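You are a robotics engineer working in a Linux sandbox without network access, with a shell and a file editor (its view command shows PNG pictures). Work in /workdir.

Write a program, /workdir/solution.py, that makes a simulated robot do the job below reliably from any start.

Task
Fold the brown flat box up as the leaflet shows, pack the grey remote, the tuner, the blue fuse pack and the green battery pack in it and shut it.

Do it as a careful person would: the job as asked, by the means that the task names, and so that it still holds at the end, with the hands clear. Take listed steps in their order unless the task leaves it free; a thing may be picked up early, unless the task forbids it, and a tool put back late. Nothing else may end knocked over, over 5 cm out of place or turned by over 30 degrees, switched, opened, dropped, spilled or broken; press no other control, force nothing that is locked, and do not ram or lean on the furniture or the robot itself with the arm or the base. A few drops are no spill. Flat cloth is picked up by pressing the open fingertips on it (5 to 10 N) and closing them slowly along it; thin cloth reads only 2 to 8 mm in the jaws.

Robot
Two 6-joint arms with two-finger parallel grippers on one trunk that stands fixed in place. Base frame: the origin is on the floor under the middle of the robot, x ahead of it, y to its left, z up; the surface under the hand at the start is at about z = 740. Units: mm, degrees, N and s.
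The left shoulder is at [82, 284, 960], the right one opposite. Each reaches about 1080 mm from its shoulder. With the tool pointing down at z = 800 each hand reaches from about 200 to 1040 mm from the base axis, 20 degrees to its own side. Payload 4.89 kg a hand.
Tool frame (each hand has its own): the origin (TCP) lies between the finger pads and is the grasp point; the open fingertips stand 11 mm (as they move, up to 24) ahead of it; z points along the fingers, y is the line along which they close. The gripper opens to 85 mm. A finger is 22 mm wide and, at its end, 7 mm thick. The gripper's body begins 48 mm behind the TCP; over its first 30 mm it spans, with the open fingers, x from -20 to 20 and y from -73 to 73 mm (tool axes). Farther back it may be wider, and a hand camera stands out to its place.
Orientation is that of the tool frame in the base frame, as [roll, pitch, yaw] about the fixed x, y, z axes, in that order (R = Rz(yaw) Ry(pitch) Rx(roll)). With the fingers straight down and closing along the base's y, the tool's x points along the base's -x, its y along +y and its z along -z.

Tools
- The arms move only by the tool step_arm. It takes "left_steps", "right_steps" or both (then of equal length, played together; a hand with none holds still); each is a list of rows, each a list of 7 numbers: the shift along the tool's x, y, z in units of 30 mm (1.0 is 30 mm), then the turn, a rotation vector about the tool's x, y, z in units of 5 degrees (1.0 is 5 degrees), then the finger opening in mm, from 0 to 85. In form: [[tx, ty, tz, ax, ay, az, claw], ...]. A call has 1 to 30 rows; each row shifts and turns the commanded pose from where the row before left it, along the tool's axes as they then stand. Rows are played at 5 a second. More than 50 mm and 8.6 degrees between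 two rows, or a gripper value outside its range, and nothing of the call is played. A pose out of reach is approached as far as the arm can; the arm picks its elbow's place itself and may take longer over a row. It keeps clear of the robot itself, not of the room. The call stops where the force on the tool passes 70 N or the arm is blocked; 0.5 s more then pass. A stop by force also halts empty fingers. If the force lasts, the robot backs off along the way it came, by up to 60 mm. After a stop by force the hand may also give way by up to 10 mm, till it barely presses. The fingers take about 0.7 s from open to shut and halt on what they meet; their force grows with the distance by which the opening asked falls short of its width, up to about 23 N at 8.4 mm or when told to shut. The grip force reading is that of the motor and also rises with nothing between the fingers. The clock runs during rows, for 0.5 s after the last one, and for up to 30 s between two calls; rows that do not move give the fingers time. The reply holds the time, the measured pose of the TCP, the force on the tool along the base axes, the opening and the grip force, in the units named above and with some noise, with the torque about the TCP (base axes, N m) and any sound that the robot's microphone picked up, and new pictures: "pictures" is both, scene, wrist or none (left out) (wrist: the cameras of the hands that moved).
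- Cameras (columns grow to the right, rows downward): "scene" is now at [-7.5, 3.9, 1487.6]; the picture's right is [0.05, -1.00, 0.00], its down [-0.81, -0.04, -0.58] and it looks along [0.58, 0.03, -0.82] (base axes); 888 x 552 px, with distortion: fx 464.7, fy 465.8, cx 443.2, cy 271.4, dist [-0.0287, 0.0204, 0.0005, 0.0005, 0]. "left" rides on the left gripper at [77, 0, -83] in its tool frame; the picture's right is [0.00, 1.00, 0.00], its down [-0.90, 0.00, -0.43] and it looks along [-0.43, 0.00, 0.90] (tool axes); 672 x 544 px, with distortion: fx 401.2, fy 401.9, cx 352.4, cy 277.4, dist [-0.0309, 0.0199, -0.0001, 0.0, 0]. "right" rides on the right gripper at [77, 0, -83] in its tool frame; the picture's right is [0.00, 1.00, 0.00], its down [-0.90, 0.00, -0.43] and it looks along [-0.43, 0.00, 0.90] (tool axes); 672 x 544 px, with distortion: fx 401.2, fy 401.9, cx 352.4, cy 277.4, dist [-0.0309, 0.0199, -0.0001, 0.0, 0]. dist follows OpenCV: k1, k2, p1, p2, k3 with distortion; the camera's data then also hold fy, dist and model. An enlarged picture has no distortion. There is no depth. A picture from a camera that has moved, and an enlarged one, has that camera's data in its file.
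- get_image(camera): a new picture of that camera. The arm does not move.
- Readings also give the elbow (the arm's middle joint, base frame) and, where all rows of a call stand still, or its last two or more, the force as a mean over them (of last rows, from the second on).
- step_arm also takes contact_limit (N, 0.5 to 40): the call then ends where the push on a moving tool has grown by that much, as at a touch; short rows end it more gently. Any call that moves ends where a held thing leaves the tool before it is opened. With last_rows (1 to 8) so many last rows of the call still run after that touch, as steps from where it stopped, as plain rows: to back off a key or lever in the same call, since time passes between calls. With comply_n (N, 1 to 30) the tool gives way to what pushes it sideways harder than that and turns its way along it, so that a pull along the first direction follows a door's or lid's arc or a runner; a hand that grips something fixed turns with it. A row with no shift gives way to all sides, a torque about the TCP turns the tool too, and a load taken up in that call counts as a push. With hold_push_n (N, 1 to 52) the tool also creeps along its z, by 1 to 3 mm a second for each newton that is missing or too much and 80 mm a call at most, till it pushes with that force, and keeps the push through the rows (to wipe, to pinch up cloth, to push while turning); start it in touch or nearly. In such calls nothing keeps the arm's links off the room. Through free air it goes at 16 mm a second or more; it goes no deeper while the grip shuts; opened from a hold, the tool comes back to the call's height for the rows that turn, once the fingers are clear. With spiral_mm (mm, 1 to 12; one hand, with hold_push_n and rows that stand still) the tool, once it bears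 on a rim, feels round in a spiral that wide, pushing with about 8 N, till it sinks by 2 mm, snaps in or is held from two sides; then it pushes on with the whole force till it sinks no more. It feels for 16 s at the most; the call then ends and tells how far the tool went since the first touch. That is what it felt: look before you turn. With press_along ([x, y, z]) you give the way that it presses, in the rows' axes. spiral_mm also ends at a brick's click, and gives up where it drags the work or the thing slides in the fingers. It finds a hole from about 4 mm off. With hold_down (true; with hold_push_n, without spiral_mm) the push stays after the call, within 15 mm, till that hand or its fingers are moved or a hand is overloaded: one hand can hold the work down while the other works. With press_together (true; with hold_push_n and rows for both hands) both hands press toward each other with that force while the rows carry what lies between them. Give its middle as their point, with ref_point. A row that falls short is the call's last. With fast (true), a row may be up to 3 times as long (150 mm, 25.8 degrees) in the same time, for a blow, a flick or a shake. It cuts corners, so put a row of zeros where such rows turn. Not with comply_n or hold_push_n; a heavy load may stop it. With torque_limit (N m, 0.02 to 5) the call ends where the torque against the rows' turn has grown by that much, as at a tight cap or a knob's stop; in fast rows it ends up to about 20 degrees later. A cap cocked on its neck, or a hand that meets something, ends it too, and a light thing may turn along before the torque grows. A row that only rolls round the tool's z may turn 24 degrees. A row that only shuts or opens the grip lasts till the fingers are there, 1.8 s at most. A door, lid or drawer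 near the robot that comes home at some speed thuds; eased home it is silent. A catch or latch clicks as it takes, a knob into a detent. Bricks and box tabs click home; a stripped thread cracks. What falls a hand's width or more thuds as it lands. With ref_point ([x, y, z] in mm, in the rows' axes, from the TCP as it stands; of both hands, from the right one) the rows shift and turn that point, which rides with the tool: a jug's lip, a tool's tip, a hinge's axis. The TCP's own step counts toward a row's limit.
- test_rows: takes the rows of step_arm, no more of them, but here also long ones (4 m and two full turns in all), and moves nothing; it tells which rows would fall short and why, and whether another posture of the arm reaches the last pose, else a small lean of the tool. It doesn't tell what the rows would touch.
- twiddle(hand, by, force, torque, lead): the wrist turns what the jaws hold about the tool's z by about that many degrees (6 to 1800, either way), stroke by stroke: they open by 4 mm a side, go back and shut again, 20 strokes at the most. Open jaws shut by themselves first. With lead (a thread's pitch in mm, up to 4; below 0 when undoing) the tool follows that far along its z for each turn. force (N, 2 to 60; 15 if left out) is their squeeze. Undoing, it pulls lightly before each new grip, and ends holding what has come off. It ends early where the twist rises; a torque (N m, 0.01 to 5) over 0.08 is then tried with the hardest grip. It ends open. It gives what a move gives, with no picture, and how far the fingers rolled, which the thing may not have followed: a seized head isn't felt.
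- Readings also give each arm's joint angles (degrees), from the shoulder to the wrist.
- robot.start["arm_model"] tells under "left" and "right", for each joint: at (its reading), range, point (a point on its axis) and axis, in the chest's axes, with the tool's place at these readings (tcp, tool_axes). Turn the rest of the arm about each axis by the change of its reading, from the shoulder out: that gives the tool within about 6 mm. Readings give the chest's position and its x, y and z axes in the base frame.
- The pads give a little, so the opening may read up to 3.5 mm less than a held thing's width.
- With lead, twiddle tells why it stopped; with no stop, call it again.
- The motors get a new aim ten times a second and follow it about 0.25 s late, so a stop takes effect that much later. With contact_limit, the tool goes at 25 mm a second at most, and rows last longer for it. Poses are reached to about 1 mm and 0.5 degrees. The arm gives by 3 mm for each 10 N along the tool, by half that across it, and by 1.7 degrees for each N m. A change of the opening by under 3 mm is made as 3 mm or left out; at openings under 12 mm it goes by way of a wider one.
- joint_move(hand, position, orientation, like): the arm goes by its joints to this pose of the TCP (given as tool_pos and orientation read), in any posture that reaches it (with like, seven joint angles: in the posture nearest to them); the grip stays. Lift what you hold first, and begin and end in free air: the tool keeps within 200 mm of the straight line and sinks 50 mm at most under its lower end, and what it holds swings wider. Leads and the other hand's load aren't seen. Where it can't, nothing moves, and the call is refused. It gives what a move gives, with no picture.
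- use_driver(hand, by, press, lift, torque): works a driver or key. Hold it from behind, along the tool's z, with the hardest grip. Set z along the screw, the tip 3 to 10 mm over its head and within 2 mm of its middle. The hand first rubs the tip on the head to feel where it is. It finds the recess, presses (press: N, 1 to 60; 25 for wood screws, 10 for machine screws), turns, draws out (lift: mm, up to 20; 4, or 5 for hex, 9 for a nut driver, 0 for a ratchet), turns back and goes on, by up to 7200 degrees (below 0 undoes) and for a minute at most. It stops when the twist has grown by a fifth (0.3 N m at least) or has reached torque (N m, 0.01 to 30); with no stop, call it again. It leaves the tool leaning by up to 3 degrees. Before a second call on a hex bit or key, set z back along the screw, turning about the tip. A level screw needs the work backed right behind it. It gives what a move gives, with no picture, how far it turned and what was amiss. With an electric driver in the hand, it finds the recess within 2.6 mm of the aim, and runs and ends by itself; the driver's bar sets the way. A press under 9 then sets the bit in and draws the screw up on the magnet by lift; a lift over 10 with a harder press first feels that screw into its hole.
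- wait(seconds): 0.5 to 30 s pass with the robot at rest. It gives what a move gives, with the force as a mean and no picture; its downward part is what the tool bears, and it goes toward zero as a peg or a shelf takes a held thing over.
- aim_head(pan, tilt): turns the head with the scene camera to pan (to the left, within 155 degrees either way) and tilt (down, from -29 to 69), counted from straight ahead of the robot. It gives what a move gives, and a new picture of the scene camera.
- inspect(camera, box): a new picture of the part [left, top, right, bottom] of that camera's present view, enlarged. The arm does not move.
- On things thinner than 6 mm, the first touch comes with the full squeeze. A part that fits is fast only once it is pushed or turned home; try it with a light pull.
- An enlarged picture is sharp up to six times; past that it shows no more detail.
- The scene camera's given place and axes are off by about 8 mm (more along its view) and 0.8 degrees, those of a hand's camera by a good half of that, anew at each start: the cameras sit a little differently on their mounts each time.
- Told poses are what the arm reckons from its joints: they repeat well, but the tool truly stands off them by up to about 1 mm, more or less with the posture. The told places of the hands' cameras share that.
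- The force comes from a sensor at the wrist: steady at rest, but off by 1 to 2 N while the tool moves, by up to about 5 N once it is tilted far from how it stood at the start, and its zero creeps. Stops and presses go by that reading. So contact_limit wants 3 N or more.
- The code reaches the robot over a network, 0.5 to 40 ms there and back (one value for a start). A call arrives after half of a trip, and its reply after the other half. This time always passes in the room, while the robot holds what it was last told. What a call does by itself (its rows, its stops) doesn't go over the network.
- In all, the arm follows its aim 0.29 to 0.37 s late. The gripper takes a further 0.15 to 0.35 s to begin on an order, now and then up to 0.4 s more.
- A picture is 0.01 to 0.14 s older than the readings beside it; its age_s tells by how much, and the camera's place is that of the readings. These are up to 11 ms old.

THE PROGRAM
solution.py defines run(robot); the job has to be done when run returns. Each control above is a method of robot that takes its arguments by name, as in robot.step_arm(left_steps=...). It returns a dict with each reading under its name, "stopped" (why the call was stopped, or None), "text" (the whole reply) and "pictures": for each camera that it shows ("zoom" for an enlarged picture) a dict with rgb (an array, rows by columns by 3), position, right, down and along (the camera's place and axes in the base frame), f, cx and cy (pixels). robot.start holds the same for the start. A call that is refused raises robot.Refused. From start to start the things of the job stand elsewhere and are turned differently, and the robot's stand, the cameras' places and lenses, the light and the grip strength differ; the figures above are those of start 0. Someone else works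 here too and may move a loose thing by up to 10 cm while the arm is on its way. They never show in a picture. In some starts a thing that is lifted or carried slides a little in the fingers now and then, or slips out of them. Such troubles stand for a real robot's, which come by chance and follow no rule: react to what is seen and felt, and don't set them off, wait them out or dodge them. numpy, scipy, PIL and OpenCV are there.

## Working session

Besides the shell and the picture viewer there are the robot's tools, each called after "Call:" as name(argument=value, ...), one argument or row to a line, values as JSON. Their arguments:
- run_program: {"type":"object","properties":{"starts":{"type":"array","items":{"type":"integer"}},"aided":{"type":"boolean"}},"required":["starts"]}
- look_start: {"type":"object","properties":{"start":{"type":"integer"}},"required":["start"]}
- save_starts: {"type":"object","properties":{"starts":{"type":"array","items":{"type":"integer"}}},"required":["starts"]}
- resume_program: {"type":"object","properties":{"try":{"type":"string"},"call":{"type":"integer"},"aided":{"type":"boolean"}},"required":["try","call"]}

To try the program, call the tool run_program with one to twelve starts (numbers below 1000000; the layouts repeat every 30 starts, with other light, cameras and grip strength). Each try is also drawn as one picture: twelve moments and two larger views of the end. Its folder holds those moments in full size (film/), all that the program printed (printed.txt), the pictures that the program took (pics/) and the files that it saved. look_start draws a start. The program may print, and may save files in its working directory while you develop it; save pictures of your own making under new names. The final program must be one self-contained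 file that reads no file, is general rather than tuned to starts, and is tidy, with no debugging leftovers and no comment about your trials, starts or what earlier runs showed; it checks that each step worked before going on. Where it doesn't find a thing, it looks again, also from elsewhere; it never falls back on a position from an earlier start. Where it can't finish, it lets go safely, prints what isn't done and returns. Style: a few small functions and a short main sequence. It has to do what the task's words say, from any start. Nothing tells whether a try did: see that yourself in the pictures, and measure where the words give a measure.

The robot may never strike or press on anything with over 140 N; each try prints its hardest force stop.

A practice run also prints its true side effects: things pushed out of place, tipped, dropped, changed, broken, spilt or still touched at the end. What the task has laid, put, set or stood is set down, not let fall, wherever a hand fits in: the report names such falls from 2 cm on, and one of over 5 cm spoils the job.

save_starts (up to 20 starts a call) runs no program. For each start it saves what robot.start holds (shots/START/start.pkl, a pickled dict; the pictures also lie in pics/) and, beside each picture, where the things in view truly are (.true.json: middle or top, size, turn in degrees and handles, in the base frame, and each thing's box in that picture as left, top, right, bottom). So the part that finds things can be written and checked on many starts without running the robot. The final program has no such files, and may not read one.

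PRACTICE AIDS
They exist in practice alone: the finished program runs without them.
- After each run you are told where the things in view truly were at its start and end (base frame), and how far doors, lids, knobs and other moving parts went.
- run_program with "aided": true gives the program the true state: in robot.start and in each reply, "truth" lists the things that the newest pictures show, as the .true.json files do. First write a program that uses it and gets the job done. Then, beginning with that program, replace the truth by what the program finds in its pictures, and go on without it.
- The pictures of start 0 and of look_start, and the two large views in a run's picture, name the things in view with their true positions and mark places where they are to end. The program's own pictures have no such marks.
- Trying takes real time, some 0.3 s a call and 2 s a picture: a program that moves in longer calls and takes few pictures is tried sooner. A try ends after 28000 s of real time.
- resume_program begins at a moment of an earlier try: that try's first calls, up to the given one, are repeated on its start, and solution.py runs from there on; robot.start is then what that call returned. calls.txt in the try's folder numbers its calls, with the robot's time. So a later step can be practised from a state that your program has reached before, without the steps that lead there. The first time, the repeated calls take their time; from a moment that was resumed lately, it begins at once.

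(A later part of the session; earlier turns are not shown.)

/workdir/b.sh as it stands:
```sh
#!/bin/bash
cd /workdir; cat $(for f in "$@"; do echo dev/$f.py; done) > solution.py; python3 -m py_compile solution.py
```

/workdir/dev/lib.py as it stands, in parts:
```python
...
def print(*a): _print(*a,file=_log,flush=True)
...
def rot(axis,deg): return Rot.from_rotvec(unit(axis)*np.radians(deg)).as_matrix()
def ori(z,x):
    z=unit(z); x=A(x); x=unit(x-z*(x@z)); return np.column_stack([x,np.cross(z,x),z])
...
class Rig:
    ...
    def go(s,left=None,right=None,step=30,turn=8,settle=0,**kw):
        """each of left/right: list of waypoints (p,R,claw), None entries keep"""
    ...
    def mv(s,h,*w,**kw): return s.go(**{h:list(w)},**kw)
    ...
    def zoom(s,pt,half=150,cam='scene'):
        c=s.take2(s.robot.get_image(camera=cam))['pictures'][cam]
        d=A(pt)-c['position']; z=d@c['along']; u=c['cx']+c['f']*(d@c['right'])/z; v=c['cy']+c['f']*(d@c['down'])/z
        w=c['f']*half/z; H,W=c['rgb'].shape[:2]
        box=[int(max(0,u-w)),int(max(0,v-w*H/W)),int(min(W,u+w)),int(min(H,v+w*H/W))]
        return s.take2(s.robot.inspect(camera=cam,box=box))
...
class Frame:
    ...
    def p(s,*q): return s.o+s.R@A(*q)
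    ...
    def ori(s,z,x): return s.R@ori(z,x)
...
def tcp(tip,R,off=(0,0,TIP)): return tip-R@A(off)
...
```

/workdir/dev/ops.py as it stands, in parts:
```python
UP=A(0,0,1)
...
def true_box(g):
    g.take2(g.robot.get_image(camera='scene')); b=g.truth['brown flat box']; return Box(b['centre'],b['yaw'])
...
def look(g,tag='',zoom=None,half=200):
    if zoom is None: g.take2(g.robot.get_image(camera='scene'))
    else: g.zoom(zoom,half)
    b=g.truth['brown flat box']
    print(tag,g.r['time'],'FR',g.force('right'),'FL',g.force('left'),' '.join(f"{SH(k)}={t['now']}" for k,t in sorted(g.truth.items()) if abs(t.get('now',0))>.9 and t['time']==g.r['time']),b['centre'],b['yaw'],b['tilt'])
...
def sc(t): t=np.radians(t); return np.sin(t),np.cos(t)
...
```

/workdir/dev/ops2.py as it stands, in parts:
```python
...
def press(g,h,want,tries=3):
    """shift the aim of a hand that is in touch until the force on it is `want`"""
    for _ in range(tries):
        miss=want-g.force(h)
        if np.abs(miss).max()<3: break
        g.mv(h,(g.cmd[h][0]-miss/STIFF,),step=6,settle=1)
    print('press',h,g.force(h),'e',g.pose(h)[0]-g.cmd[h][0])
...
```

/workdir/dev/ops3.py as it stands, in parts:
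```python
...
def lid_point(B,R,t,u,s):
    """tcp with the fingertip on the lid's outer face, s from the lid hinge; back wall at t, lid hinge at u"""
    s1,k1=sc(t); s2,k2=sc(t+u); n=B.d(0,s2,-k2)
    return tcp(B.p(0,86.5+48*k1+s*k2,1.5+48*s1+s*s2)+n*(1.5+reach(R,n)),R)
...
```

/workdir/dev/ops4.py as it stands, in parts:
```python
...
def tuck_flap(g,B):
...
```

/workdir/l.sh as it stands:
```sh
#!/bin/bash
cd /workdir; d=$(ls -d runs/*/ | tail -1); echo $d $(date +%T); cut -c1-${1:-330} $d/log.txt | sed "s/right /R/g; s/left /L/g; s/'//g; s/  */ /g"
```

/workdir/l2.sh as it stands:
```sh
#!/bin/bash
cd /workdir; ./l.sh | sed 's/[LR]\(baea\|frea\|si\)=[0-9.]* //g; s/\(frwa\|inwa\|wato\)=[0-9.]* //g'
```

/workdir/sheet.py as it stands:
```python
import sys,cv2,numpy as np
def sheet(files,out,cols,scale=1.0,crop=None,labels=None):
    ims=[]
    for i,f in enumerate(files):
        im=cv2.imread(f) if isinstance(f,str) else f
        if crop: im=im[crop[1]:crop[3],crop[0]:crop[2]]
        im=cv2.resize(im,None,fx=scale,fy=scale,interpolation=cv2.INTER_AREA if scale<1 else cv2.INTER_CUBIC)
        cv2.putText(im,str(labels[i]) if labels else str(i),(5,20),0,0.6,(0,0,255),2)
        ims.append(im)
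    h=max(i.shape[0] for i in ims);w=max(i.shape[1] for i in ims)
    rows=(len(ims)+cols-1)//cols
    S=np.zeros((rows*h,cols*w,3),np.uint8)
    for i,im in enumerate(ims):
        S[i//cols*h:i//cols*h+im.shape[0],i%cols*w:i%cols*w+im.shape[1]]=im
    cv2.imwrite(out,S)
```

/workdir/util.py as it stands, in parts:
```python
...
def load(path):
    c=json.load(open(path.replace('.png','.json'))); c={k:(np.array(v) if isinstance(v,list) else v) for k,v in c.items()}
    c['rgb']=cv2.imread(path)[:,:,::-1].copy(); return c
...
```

Call:
resume_program(
  try="035_start0",
  call=301,
  aided=true,
)

```text
start 0: the program ran to its end; ended at 556 s after 73 calls; force stops 0; side effects: none; picture: runs/037_start0/film.png
truly, at the start (base frame, mm): brown flat box middle [499.0, -30.0, 741.0], turned 4.0 degrees; grey remote middle [445.0, -311.0, 749.0], turned -52.0 degrees; brown flat box inside top [499.0, -28.0, 743.0], turned 4.0 degrees; tuner middle [598.0, -258.0, 748.0], turned -133.0 degrees; blue fuse pack middle [585.0, 486.0, 751.0], turned -156.0 degrees; green battery pack middle [593.0, 410.0, 749.0], turned -44.0 degrees; brown flat box wall top middle [509.0, -168.0, 741.0], turned to -0.0 degrees (shut 90.0, open 0.0); brown flat box inner wall middle [511.0, -194.0, 741.0], turned to -0.0 degrees (shut 90.0, open 0.0); brown flat box front wall middle [507.0, -140.0, 741.0], turned to -0.0 degrees (shut 90.0, open 0.0); brown flat box right front ear middle [632.0, -133.0, 741.0], turned to -0.0 degrees (shut 90.0, open 0.0); brown flat box left front ear middle [382.0, -151.0, 741.0], turned to -0.0 degrees (shut 90.0, open 0.0); brown flat box right side middle [624.0, -20.0, 741.0], turned to 0.0 degrees (shut 90.0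, open 0.0); brown flat box right lid wing middle [598.0, 198.0, 741.0], turned to 0.0 degrees (shut 90.0, open 0.0); brown flat box lid flap middle [475.0, 287.0, 741.0], turned to 0.0 degrees (shut 90.0, open 0.0); brown flat box left side middle [373.0, -39.0, 741.0], turned to 0.0 degrees (shut 90.0, open 0.0); brown flat box back wall middle [491.0, 81.0, 741.0], turned to -0.0 degrees (shut 90.0, open 0.0)
truly, at the end (base frame, mm): brown flat box middle [505.0, -82.0, 741.0], turned 3.0 degrees; grey remote middle [555.0, -71.0, 752.0], turned 3.0 degrees; brown flat box inside top [505.0, -81.0, 743.0], turned 3.0 degrees; tuner middle [470.0, -114.0, 751.0], turned -88.0 degrees; blue fuse pack middle [447.0, -48.0, 754.0], turned -88.0 degrees; green battery pack middle [499.0, -46.0, 752.0], turned -86.0 degrees; brown flat box lid flap middle [493.0, 147.0, 902.0], turned to 47.6 degrees (shut 90.0, open 0.0); brown flat box lid middle [495.0, 100.0, 819.0], turned to 37.4 degrees (shut 90.0, open 0.0); brown flat box wall top middle [509.0, -166.0, 790.0], turned to 89.1 degrees (shut 90.0, open 0.0); brown flat box front wall middle [509.0, -169.0, 766.0], turned to 89.4 degrees (shut 90.0, open 0.0); brown flat box inner wall middle [509.0, -162.0, 766.0], turned to 90.1 degrees (shut 90.0, open 0.0); brown flat box left lid wing middle [400.0, 83.0, 832.0], turned to 92.5 degrees (shut 90.0, open 0.0); brown flat box right lid wing middle [592.0, 93.0, 832.0], turned to 93.6 degrees (shut 90.0, open 0.0); brown flat box right front ear middle [582.0, -162.0, 766.0], turned to 89.6 degrees (shut 90.0, open 0.0); brown flat box left front ear middle [437.0, -169.0, 766.0], turned to 89.6 degrees (shut 90.0, open 0.0); brown flat box back wall middle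 [499.0, 28.0, 748.0], turned to 14.9 degrees (shut 90.0, open 0.0)
truly, parts that move: brown flat box wall top turns from 90 (shut) to 0 (open) degrees: -0 at the start, -0 to 89.2 on the way, 89.1 at the end; brown flat box inner wall turns from 90 (shut) to 0 (open) degrees: -0 at the start, -0 to 90.1 on the way, 90.1 at the end; brown flat box front wall turns from 90 (shut) to 0 (open) degrees: -0 at the start, -0 to 90.5 on the way, 89.4 at the end; brown flat box right front ear turns from 90 (shut) to 0 (open) degrees: -0 at the start, -0 to 90 on the way, 89.6 at the end; brown flat box left front ear turns from 90 (shut) to 0 (open) degrees: -0 at the start, -0 to 89.6 on the way, 89.6 at the end; brown flat box right side turns from 90 (shut) to 0 (open) degrees: 0 at the start, 0 to 89.2 on the way, 89.2 at the end; brown flat box right lid wing turns from 90 (shut) to 0 (open) degrees: 0 at the start, 0 to 93.7 on the way, 93.6 at the end; brown flat box lid flap turns from 90 (shut) to 0 (open) degrees: 0 at the start, 0 to 78.5 on the way, 47.6 at the end
```

```bash
cd /workdir && cat > z.sh <<'EOF'
#!/bin/bash
cd /workdir; python3 -c "
from sheet import sheet; import glob
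d=sorted(glob.glob('runs/*/'))[-1]
f=sorted(glob.glob(d+'/pics/*zoom.png')); print(len(f))
sheet(f[-${1:-9}:],'pics/s.png',3,0.65)"
EOF
chmod +x z.sh; ./l2.sh; ./z.sh
```

```text
runs/037_start0/ 21:19:30
press R[-1.2 -1.4 23.8] e [ 2.4 -1.2 8.7]
held 483.5 FR [-1.2 -1.4 23.8] FL [0.2 0.1 0.5] Lliwi=92.6 lifl=47.8 Rliwi=93.7 [502.0, -36.0, 741.0] 3.0 0
at 485.8 FR [-1.3 -0.6 23.9] FL [0.2 2.6 0.5] Lliwi=92.6 li=-1.3 lifl=72.9 Rliwi=93.7 [502.0, -36.0, 741.0] 3.0 0
10 491.5 FR [-1.1 -1.5 23.8] FL [-1. 7.7 1.4] Lliwi=92.6 li=-1.3 lifl=69.5 Rliwi=93.7 [502.0, -36.0, 741.0] 3.0 0
25 493.2 FR [-1. -1.4 23.7] FL [-0.2 7.4 3.2] Lliwi=92.6 li=1.7 lifl=61.5 Rliwi=93.7 [502.0, -37.0, 741.0] 3.0 0
42 495.1 FR [-0.8 -1. 23.4] FL [0. 6.6 5.4] Lliwi=92.6 li=6.5 lifl=58.7 Rliwi=93.7 [502.0, -37.0, 741.0] 3.0 0
62 497.2 FR [-1.2 -1.1 23.6] FL [ 0.1 1.2 -0.3] Lliwi=92.5 li=7.4 lifl=48.4 Rliwi=93.7 [502.0, -37.0, 741.0] 3.0 0
68 498.1 FR [-0.9 -1. 23.7] FL [0.6 1.6 0.5] Lliwi=92.5 li=7.4 lifl=48.4 Rliwi=93.7 [502.0, -37.0, 741.0] 3.0 0
73 499.2 FR [-0.7 -1. 23.4] FL [0.2 3. 7.3] Lliwi=92.5 li=30.4 lifl=48.2 Rliwi=93.7 [502.0, -37.0, 741.0] 3.0 0
78 500.3 FR [-1. -0.7 23.2] FL [-1. 1.6 4.1] Lliwi=92.5 li=56.1 lifl=48.2 Rliwi=93.6 [502.0, -37.0, 741.0] 3.0 0
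82 501.4 FR [-1.1 -1.1 23.6] FL [1.3 1.1 3.9] Lliwi=92.5 li=74.4 lifl=48.2 Rliwi=93.6 [502.0, -37.0, 741.0] 3.0 0
86 502.5 FR [-0.7 -1.1 23.2] FL [0.1 0.3 3.3] Lliwi=92.5 li=90.3 lifl=48.2 Rliwi=93.6 [502.0, -37.0, 741.0] 3.0 0
90 503.6 FR [-1.3 -0.9 24.1] FL [0.7 0.7 0.2] Lliwi=92.5 li=68.0 lifl=48.1 Rliwi=93.6 [502.0, -37.0, 741.0] 3.0 0
ajar 505.9 FR [-0.7 -1.4 1.6] FL [0.5 1.2 0.2] Lliwi=92.5 li=68.5 lifl=48.1 Rliwi=93.6 [502.0, -37.0, 741.0] 3.0 0
on flap 509.9 FR [-1.2 0.9 0.6] FL [0.1 0.5 0.7] bawa=50.3 Lliwi=92.5 li=68.3 lifl=48.1 Rliwi=93.6 [502.0, -37.0, 741.0] 3.0 0
stop 512.8 FR [-1. 1. 0.1] FL [ 0.2 1.1 -0.4] bawa=29.1 Lliwi=92.5 li=48.7 lifl=47.6 Rliwi=93.6 [505.0, -82.0, 741.0] 3.0 0
bent 515.5 FR [-0.7 0.1 0.1] FL [0.4 1.1 0. ] bawa=29.1 Lliwi=92.5 li=48.6 Rliwi=93.6 [505.0, -82.0, 741.0] 3.0 0
miss -1.58078948054714
e17 517.0 FR [-0.9 0.4 0.2] FL [ 0.7 0.6 -0.3] bawa=29.1 Lliwi=92.5 li=48.6 Rliwi=93.6 [505.0, -82.0, 741.0] 3.0 0
e14 518.5 FR [-0.3 0.5 0.1] FL [ 0.4 0.8 -0.3] bawa=29.1 Lliwi=92.5 li=48.6 Rliwi=93.6 [505.0, -82.0, 741.0] 3.0 0
e12 519.8 FR [-0.3 0.8 0.7] FL [ 0.5 0.7 -0.1] bawa=29.1 Lliwi=92.5 li=48.6 Rliwi=93.6 [505.0, -82.0, 741.0] 3.0 0
e9.5 521.0 FR [-0.5 0.8 0.3] FL [ 0.4 0.6 -0.3] bawa=29.1 Lliwi=92.5 li=48.6 Rliwi=93.6 [505.0, -82.0, 741.0] 3.0 0
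let go 523.6 FR [-0.5 0.8 -0.1] FL [ 0.4 0.8 -0.2] bawa=29.1 Lliwi=92.5 li=48.6 Rliwi=93.6 [505.0, -82.0, 741.0] 3.0 0
down 527.9 FR [-0.7 0.3 0.3] FL [ 0.4 0.6 -0.3] bawa=29.1 li=48.6 [505.0, -82.0, 741.0] 3.0 0
end 538.5 FR [-0.2 0.8 0.5] FL [ 0.5 -0.7 -0.2] bawa=14.9 Lliwi=92.5 li=37.4 lifl=47.6 Rliwi=93.6 [505.0, -82.0, 741.0] 3.0 0
end 547.1 FR [-0.3 0.9 0. ] FL [ 0.5 -0.4 0.1] bawa=14.9 Lliwi=92.5 li=37.4 lifl=47.6 Rliwi=93.6 [505.0, -82.0, 741.0] 3.0 0
end 555.6 FR [0.3 1.1 0.2] FL [ 0.6 -0.2 -0.2] bawa=14.9 Lliwi=92.5 li=37.4 lifl=47.6 Rliwi=93.6 [505.0, -82.0, 741.0] 3.0 0
10
```

```bash
cd /workdir && cat >> dev/ops4.py <<'EOF'
def lid_down(g,B):
    F,L=B.F,B.L
    RH=B.ori([0,0.55,-1],[0,-1,0]); out=B.d(0,1,0)
    lean=lambda a: B.ori([0,-sc(a)[0],-sc(a)[1]],[0,1,0])
    R=B.ori([0,0,-1],[0,-1,0]); p=B.p(97,235,33); H=B.p(0,86.5,1.5); ax=np.cross(out,UP)
    g.go(**{F:(p+UP*90,R,40),L:(tcp(B.p(0,400,130),lean(45)),lean(45),0)}); g.mv(F,(p,)); g.mv(F,(None,None,0),settle=1); look(g,f'pinched {g.r[F+"_finger_gap"]}')
    g.mv(F,*[(H+rot(ax,t)@(p-H),rot(ax,t)@R) for t in range(6,49,6)],settle=1); look(g,'lifted',B.p(0,150,80),250)
    q=lid_point(B,lean(55),48,0,105)
    g.mv(L,(q+out*60-UP*10,lean(55)),(q+out*15-UP*5,),(q,),settle=1); look(g,'under')
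    g.mv(F,(None,None,40),settle=1); p,R=g.cmd[F][:2]; g.mv(F,(p-R[:,2]*50,)); look(g,'handed',B.p(0,150,80),250)
    B=true_box(g); p=tcp(B.p(0,-90,50),RH)
    g.mv(F,(p+UP*60,RH,0),(p+UP*8,)); g.mv(F,(p-UP*4,),step=4,settle=1); press(g,F,UP*25); look(g,'held')
    g.mv(L,*[(lid_point(B,lean(a),t,0,105),lean(a)) for t,a in ((55,50),(62,45),(69,40),(76,36),(83,34),(90,34))],step=15); look(g,'up')
    g.mv(L,*[(lid_point(B,lean(34),90,u,105),) for u in range(10,66,5)],contact_limit=8); look(g,'ajar',B.p(0,-20,50),170)
EOF
cat > dev/e12.py <<'EOF'
def run(robot):
    g=Rig(robot); B=true_box(g); lid_down(g,B)
    if g.truth['lid flap']['now']>35 and not g.r['stopped']: tuck_flap(g,true_box(g))
EOF
./b.sh lib ops ops2 ops3 ops4 e12
```

```text
(no output)
```

Call:
resume_program(
  try="035_start0",
  call=301,
  aided=true,
)

```text
start 0: the program ran to its end; ended at 557 s after 63 calls; force stops 0; side effects: none; picture: runs/038_start0/film.png
truly, at the start (base frame, mm): brown flat box middle [499.0, -30.0, 741.0], turned 4.0 degrees; grey remote middle [445.0, -311.0, 749.0], turned -52.0 degrees; brown flat box inside top [499.0, -28.0, 743.0], turned 4.0 degrees; tuner middle [598.0, -258.0, 748.0], turned -133.0 degrees; blue fuse pack middle [585.0, 486.0, 751.0], turned -156.0 degrees; green battery pack middle [593.0, 410.0, 749.0], turned -44.0 degrees; brown flat box wall top middle [509.0, -168.0, 741.0], turned to -0.0 degrees (shut 90.0, open 0.0); brown flat box inner wall middle [511.0, -194.0, 741.0], turned to -0.0 degrees (shut 90.0, open 0.0); brown flat box front wall middle [507.0, -140.0, 741.0], turned to -0.0 degrees (shut 90.0, open 0.0); brown flat box right front ear middle [632.0, -133.0, 741.0], turned to -0.0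 degrees (shut 90.0, open 0.0); brown flat box left front ear middle [382.0, -151.0, 741.0], turned to -0.0 degrees (shut 90.0, open 0.0); brown flat box right side middle [624.0, -20.0, 741.0], turned to 0.0 degrees (shut 90.0, open 0.0); brown flat box right lid wing middle [598.0, 198.0, 741.0], turned to 0.0 degrees (shut 90.0, open 0.0); brown flat box lid flap middle [475.0, 287.0, 741.0], turned to 0.0 degrees (shut 90.0, open 0.0); brown flat box left side middle [373.0, -39.0, 741.0], turned to 0.0 degrees (shut 90.0, open 0.0); brown flat box back wall middle [491.0, 81.0, 741.0], turned to -0.0 degrees (shut 90.0, open 0.0)
truly, at the end (base frame, mm): brown flat box middle [501.0, -41.0, 741.0], turned 3.0 degrees; grey remote middle [552.0, -32.0, 752.0], turned 3.0 degrees; brown flat box inside top [501.0, -39.0, 743.0], turned 3.0 degrees; tuner middle [467.0, -74.0, 751.0], turned -87.0 degrees; blue fuse pack middle [443.0, -9.0, 754.0], turned -87.0 degrees; green battery pack middle [496.0, -6.0, 752.0], turned -86.0 degrees; brown flat box wall top middle [506.0, -124.0, 790.0], turned to 89.1 degrees (shut 90.0, open 0.0); brown flat box front wall middle [506.0, -128.0, 766.0], turned to 89.4 degrees (shut 90.0, open 0.0); brown flat box inner wall middle [505.0, -120.0, 766.0], turned to 90.0 degrees (shut 90.0, open 0.0); brown flat box back wall middle [497.0, 47.0, 766.0], turned to 87.4 degrees (shut 90.0, open 0.0); brown flat box lid flap middle [505.0, -116.0, 768.0], turned to 86.5 degrees (shut 90.0, open 0.0); brown flat box left front ear middle [433.0, -128.0, 766.0], turned to 89.6 degrees (shut 90.0, open 0.0); brown flat box right front ear middle [578.0, -120.0, 766.0], turned to 89.6 degrees (shut 90.0, open 0.0); brown flat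 box left back ear middle [422.0, 39.0, 766.0], turned to 89.4 degrees (shut 90.0, open 0.0); brown flat box right back ear middle [572.0, 46.0, 766.0], turned to 89.4 degrees (shut 90.0, open 0.0); brown flat box lid middle [501.0, -34.0, 789.0], turned to 93.1 degrees (shut 90.0, open 0.0)
truly, parts that move: brown flat box wall top turns from 90 (shut) to 0 (open) degrees: -0 at the start, -0 to 89.2 on the way, 89.1 at the end; brown flat box inner wall turns from 90 (shut) to 0 (open) degrees: -0 at the start, -0 to 90 on the way, 90 at the end; brown flat box front wall turns from 90 (shut) to 0 (open) degrees: -0 at the start, -0 to 89.4 on the way, 89.4 at the end; brown flat box right front ear turns from 90 (shut) to 0 (open) degrees: -0 at the start, -0 to 89.6 on the way, 89.6 at the end; brown flat box left front ear turns from 90 (shut) to 0 (open) degrees: -0 at the start, -0 to 89.6 on the way, 89.6 at the end; brown flat box right side turns from 90 (shut) to 0 (open) degrees: 0 at the start, 0 to 89.2 on the way, 89.2 at the end; brown flat box right lid wing turns from 90 (shut) to 0 (open) degrees: 0 at the start, 0 to 93.7 on the way, 89.7 at the end; brown flat box lid flap turns from 90 (shut) to 0 (open) degrees: 0 at the start, 0 to 104.7 on the way, 86.5 at the end
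```

```bash
cd /workdir && ./l2.sh; ./z.sh 12
```

```text
runs/038_start0/ 21:24:30
pinched 2.9 481.9 FR [0.6 0.1 0.6] FL [ 0.3 -0.4 0.2] bawa=2.0 Lliwi=92.5 lifl=47.8 Rliwi=90.0 [502.0, -37.0, 741.0] 3.0 0
lifted 484.5 FR [-2.4 1.7 -2.3] FL [ 0.3 -0.5 -0.1] bawa=45.7 Lliwi=92.5 li=3.2 lifl=47.8 Rliwi=90.0 [501.0, -39.0, 742.0] 3.0 0
under 487.0 FR [-2.1 2.3 -1.8] FL [ 0.5 0.3 -0.3] bawa=45.6 Lliwi=92.5 li=3.2 lifl=47.8 Rliwi=90.0 [501.0, -39.0, 742.0] 3.0 0
handed 489.8 FR [-2.4 1.6 -0.6] FL [ 0.7 0.6 -0.5] bawa=45.1 Lliwi=92.5 li=3.2 lifl=47.7 Rliwi=89.7 [501.0, -39.0, 741.0] 3.0 0
press R[-2.4 -0.8 25.9] e [ 1.5 -0.6 9. ]
held 496.5 FR [-2.4 -0.8 25.9] FL [ 0.7 0.4 -0.4] Lliwi=92.5 li=3.2 lifl=47.7 Rliwi=89.7 [501.0, -39.0, 742.0] 3.0 0
up 499.6 FR [-2.7 -0.5 26.2] FL [ 1. 1.1 -0.6] bawa=85.0 Lliwi=92.5 li=7.4 lifl=47.7 Rliwi=89.7 [501.0, -39.0, 742.0] 3.0 0
ajar 505.3 FR [-2. -0.6 25.8] FL [1.1 0.9 2.3] bawa=90.7 Lliwi=92.5 li=64.0 lifl=47.7 Rliwi=89.7 [501.0, -39.0, 741.0] 3.0 0
on flap 509.5 FR [-0.5 0.3 1.2] FL [0.9 0. 0.4] bawa=90.6 Lliwi=92.5 li=65.3 lifl=48.6 Rliwi=89.7 [501.0, -39.0, 741.0] 3.0 0
stop 512.6 FR [-1.5 1.1 0.5] FL [ 0. 0.7 -0.3] bawa=90.3 Lliwi=92.5 li=65.7 lifl=48.9 Rliwi=89.7 [501.0, -39.0, 741.0] 3.0 0
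bent 515.3 FR [-0.8 -5.3 2.4] FL [-0.2 6.7 -0.3] bawa=86.2 Lliwi=92.5 li=74.5 lifl=92.0 Rliwi=89.7 [501.0, -39.0, 741.0] 3.0 0
miss 4.132770997841212
bent 516.4 FR [-0.6 -5.2 1.9] FL [-0.4 6.9 -0.5] bawa=85.7 Lliwi=92.5 li=74.5 lifl=104.7 Rliwi=89.7 [501.0, -39.0, 741.0] 3.0 0
miss -0.5660214111295805
e17 517.9 FR [ 0.4 -4.4 2.1] FL [-0.2 6.4 -0.2] bawa=86.0 Lliwi=92.5 li=77.3 lifl=104.1 Rliwi=89.7 [501.0, -39.0, 741.0] 3.0 0
e14 519.4 FR [-0.5 -4.3 1.7] FL [ 0. 6.2 -0.3] bawa=86.1 Lliwi=92.5 li=80.2 lifl=104.3 Rliwi=89.7 [501.0, -39.0, 741.0] 3.0 0
e12 520.7 FR [-0.8 -4.2 1.4] FL [ 0. 6. -0.3] bawa=86.3 Lliwi=92.3 li=82.0 lifl=104.3 Rliwi=89.7 [501.0, -39.0, 741.0] 3.0 0
e9.5 522.0 FR [-0.3 -3.3 1.1] FL [-0.3 4.8 -0.2] bawa=86.6 Lliwi=92.2 li=84.2 lifl=102.1 Rliwi=89.7 [501.0, -39.0, 741.0] 3.0 0
let go 524.5 FR [ 0. 0.9 -0.3] FL [ 0.1 1.5 -0.1] bawa=86.6 Lliwi=92.2 li=84.3 lifl=91.1 Rliwi=89.7 [501.0, -41.0, 741.0] 3.0 0
down 528.9 FR [ 0. -0.6 1.8] FL [ 0.3 0.6 -0.4] bawa=87.4 Lliwi=91.8 li=93.1 lifl=86.5 Rliwi=89.7 [501.0, -41.0, 741.0] 3.0 0
end 539.5 FR [ 0. 0.4 -0.4] FL [ 0.9 -1. -0.2] bawa=87.4 Lliwi=91.8 li=93.1 lifl=86.5 Rliwi=89.7 [501.0, -41.0, 741.0] 3.0 0
end 548.0 FR [ 0. 0.1 -0.4] FL [ 0.7 -0.9 -0.1] bawa=87.4 li=93.1 lifl=86.5 [501.0, -41.0, 741.0] 3.0 0
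end 556.6 FR [ 0. 0.4 -0.7] FL [ 0.5 -0.8 -0.3] bawa=87.4 li=93.1 lifl=86.5 [501.0, -41.0, 741.0] 3.0 0
12
```

View /workdir/pics/s.png

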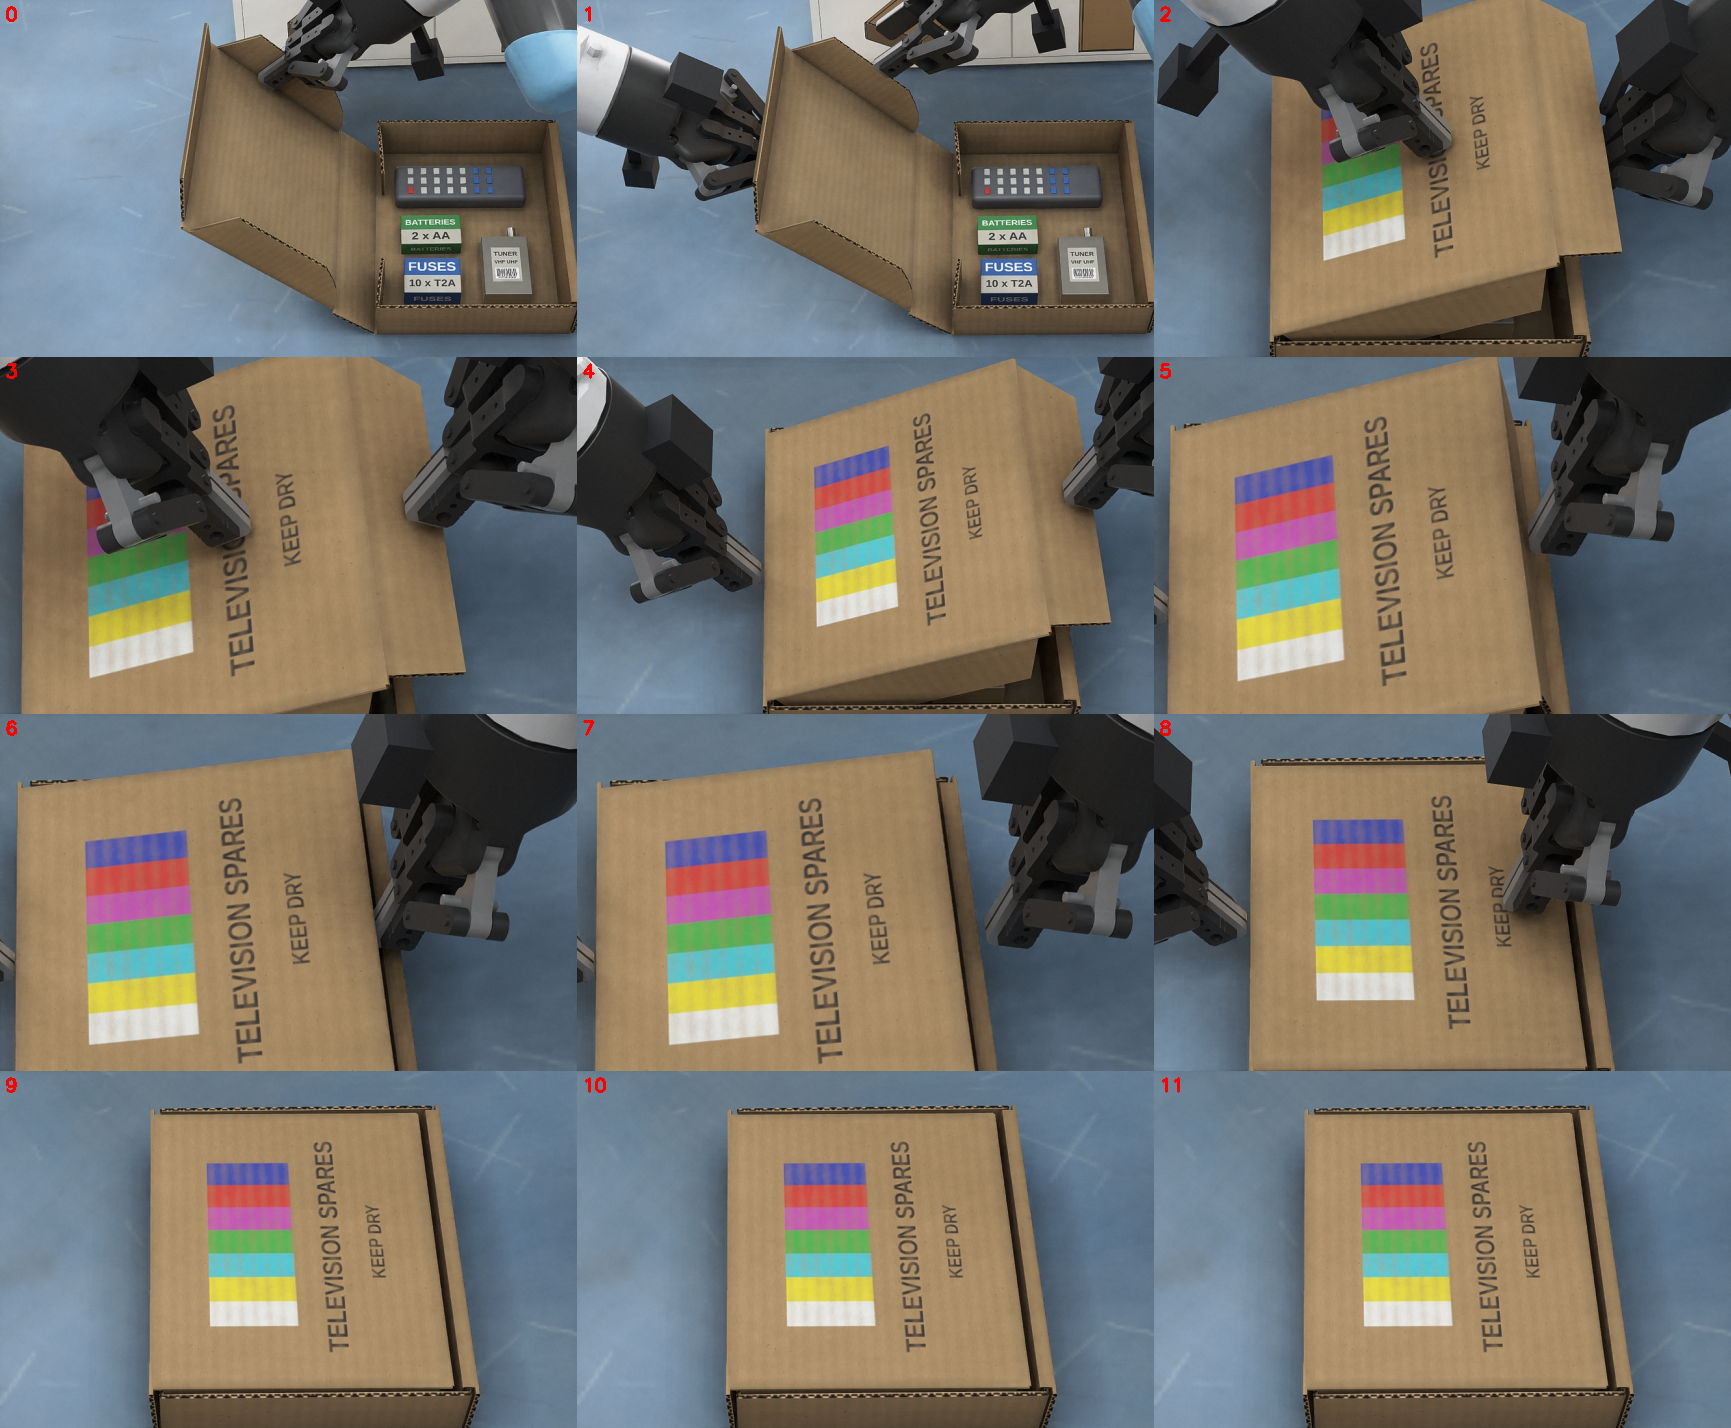

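```bash
cd /workdir && cat util.py; ls shots/0 shots/0/pics; python3 - <<'EOF'
import json,glob,pickle,numpy as np
print(json.dumps(json.load(open(glob.glob('shots/0/pics/*scene.true.json')[0])))[:1500])
s=pickle.load(open('shots/0/start.pkl','rb')); print(s.keys()); print({k:v for k,v in s['pictures']['scene'].items() if k!='rgb'}); print(s['arm_model'])
EOF
```

```text
import json,cv2,numpy as np
def load(path):
    c=json.load(open(path.replace('.png','.json'))); c={k:(np.array(v) if isinstance(v,list) else v) for k,v in c.items()}
    c['rgb']=cv2.imread(path)[:,:,::-1].copy(); return c
def project(c,P):
    d=np.asarray(P,float)-c['position']; z=d@c['along']; x=d@c['right']/z; y=d@c['down']/z
    if c.get('dist') is not None:
        k1,k2,p1,p2,k3=c['dist']; r=x*x+y*y; s=1+k1*r+k2*r*r+k3*r**3
        x,y=x*s+2*p1*x*y+p2*(r+2*x*x),y*s+p1*(r+2*y*y)+2*p2*x*y
    return np.stack([c['cx']+c['f']*x,c['cy']+c.get('fy',c['f'])*y],-1)
def rect(c,o,yaw,xr,yr,s,z=743):
    a=np.radians(yaw); u,v=np.meshgrid(np.arange(xr[0],xr[1],1/s),np.arange(yr[0],yr[1],1/s))
    P=np.stack([o[0]+u*np.cos(a)-v*np.sin(a),o[1]+u*np.sin(a)+v*np.cos(a),0*u+z],-1)
    m=project(c,P).astype(np.float32); return cv2.remap(c['rgb'],m[...,0],m[...,1],cv2.INTER_CUBIC)
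shots/0:
pics
start.pkl

shots/0/pics:
000_left.json
000_left.png
000_left.true.json
000_right.json
000_right.png
000_right.true.json
000_scene.json
000_scene.png
000_scene.true.json
{"time_s": 0.0, "things": [{"name": "brown flat box", "centre": [499.0, -30.0, 741.0], "size": [203.0, 173.0, 3.0], "yaw": 4.0, "tilt": 0, "foot_top_z": [740.0, 743.0], "box": [432, 243, 529, 335]}, {"name": "grey remote", "centre": [445.0, -311.0, 749.0], "size": [42.0, 125.0, 19.0], "yaw": -52.0, "tilt": 0, "foot_top_z": [740.0, 759.0], "box": [598, 284, 665, 344]}, {"name": "brown flat box inside", "top": [499.0, -28.0, 743.0], "size": [176.0, 136.0], "yaw": 4.0}, {"name": "tuner", "centre": [598.0, -258.0, 748.0], "size": [42.0, 74.0, 17.0], "yaw": -133.0, "tilt": 0, "foot_top_z": [740.0, 757.0], "box": [570, 233, 607, 266]}, {"name": "blue fuse pack", "centre": [585.0, 486.0, 751.0], "size": [50.0, 36.0, 22.0], "yaw": -156.0, "tilt": 0, "foot_top_z": [740.0, 762.0], "box": [216, 227, 241, 256]}, {"name": "green battery pack", "centre": [593.0, 410.0, 749.0], "size": [55.0, 32.0, 18.0], "yaw": -44.0, "tilt": 0, "foot_top_z": [740.0, 758.0], "box": [249, 226, 282, 253]}, {"name": "brown flat box wall top", "centre": [509.0, -168.0, 741.0], "moves": "turns", "axis": [-1.0, -0.07, 0.0], "pivot": [509.0, -164.0, 741.0], "now": -0.0, "shut_open": [90.0, 0.0], "box": [540, 244, 559, 329]}, {"name": "brown flat box inner wall", "centre": [511.0, -194.0, 741.0], "handles": [[512.0, -210.0, 741.0]], "moves": "turns", "axis": [-1.0, -0.07, 0.0], "pivot": [509.0, -171.0, 741.0], "now": -0.0, "shut_open": [90.0, 0.0], "box": [543, 244, 584, 329]}, {"name": "brown flat box front wall"
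dict_keys(['stopped', 'text', 'time', 'left_tool_pos', 'left_orientation', 'left_force', 'left_wrist_torque', 'left_finger_gap', 'left_grip_force', 'left_joint angles', 'left_elbow', 'right_tool_pos', 'right_orientation', 'right_force', 'right_wrist_torque', 'right_finger_gap', 'right_grip_force', 'right_joint angles', 'right_elbow', 'chest position', 'chest axes', 'head pan, tilt', 'pictures', 'arm_model'])
{'position': array([  -7.5,    3.9, 1487.6]), 'right': array([ 0.0498, -0.9988,  0.    ]), 'down': array([-0.8141, -0.0406, -0.5794]), 'along': array([ 0.5786,  0.0289, -0.8151]), 'f': 464.7, 'cx': 443.2, 'cy': 271.4, 'fy': 465.8, 'dist': array([-0.0287,  0.0204,  0.0005,  0.0005,  0.    ]), 'model': 'radial', 'age_s': 0.042}
{'left': {'at': [-9.19, 15.76, 0.0, 92.04, 107.78, 90.02, -9.19], 'range': [[-170.0, 170.0], [-95.0, 112.0], [0.0, 0.0], [2.0, 164.0], [-66.0, 273.0], [-170.0, 170.0], [-175.0, 175.0]], 'point': [[60.0, 420.0, 0.0], [82.0, 283.8, 0.0], [82.0, 283.8, 0.0], [175.1, 431.5, 409.0], [543.5, 491.1, 289.2], [563.8, 365.7, 289.2], [662.5, 381.7, 189.1]], 'axis': [[0.0, 0.0, -1.0], [-0.1596, 0.9872, 0.0], [0.0, 0.0, 0.0], [-0.1596, 0.9872, 0.0], [0.1596, -0.9872, 0.0], [0.9872, 0.1596, -0.0004], [0.0005, -0.0002, 1.0]], 'slides': [False, False, False, False, False, False, False], 'tcp': [662.4, 381.7, 47.1], 'tool_axes': [[-1.0, 0.0, 0.0005], [0.0, 1.0, 0.0002], [-0.0005, 0.0002, -1.0]]}, 'right': {'at': [13.5, 6.48, 0.0, 101.7, 108.16, 89.98, 13.45], 'range': [[-170.0, 170.0], [-95.0, 112.0], [0.0, 0.0], [2.0, 164.0], [-66.0, 273.0], [-170.0, 170.0], [-175.0, 175.0]], 'point': [[60.0, -420.0, 0.0], [27.8, -285.8, 0.0], [27.8, -285.8, 0.0], [105.0, -402.0, 422.3], [467.1, -315.1, 299.9], [437.5, -191.6, 299.9], [534.7, -168.2, 199.9]], 'axis': [[0.0, 0.0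, 1.0], [-0.2334, 0.9724, 0.0], [0.0, 0.0, 0.0], [-0.2334, 0.9724, 0.0], [0.2334, -0.9724, 0.0], [-0.9724, -0.2334, 0.0004], [-0.0005, 0.0003, -1.0]], 'slides': [False, False, False, False, False, False, False], 'tcp': [534.6, -168.2, 57.9], 'tool_axes': [[-1.0, -0.0008, 0.0005], [-0.0008, 1.0, 0.0003], [-0.0005, 0.0003, -1.0]]}}
```

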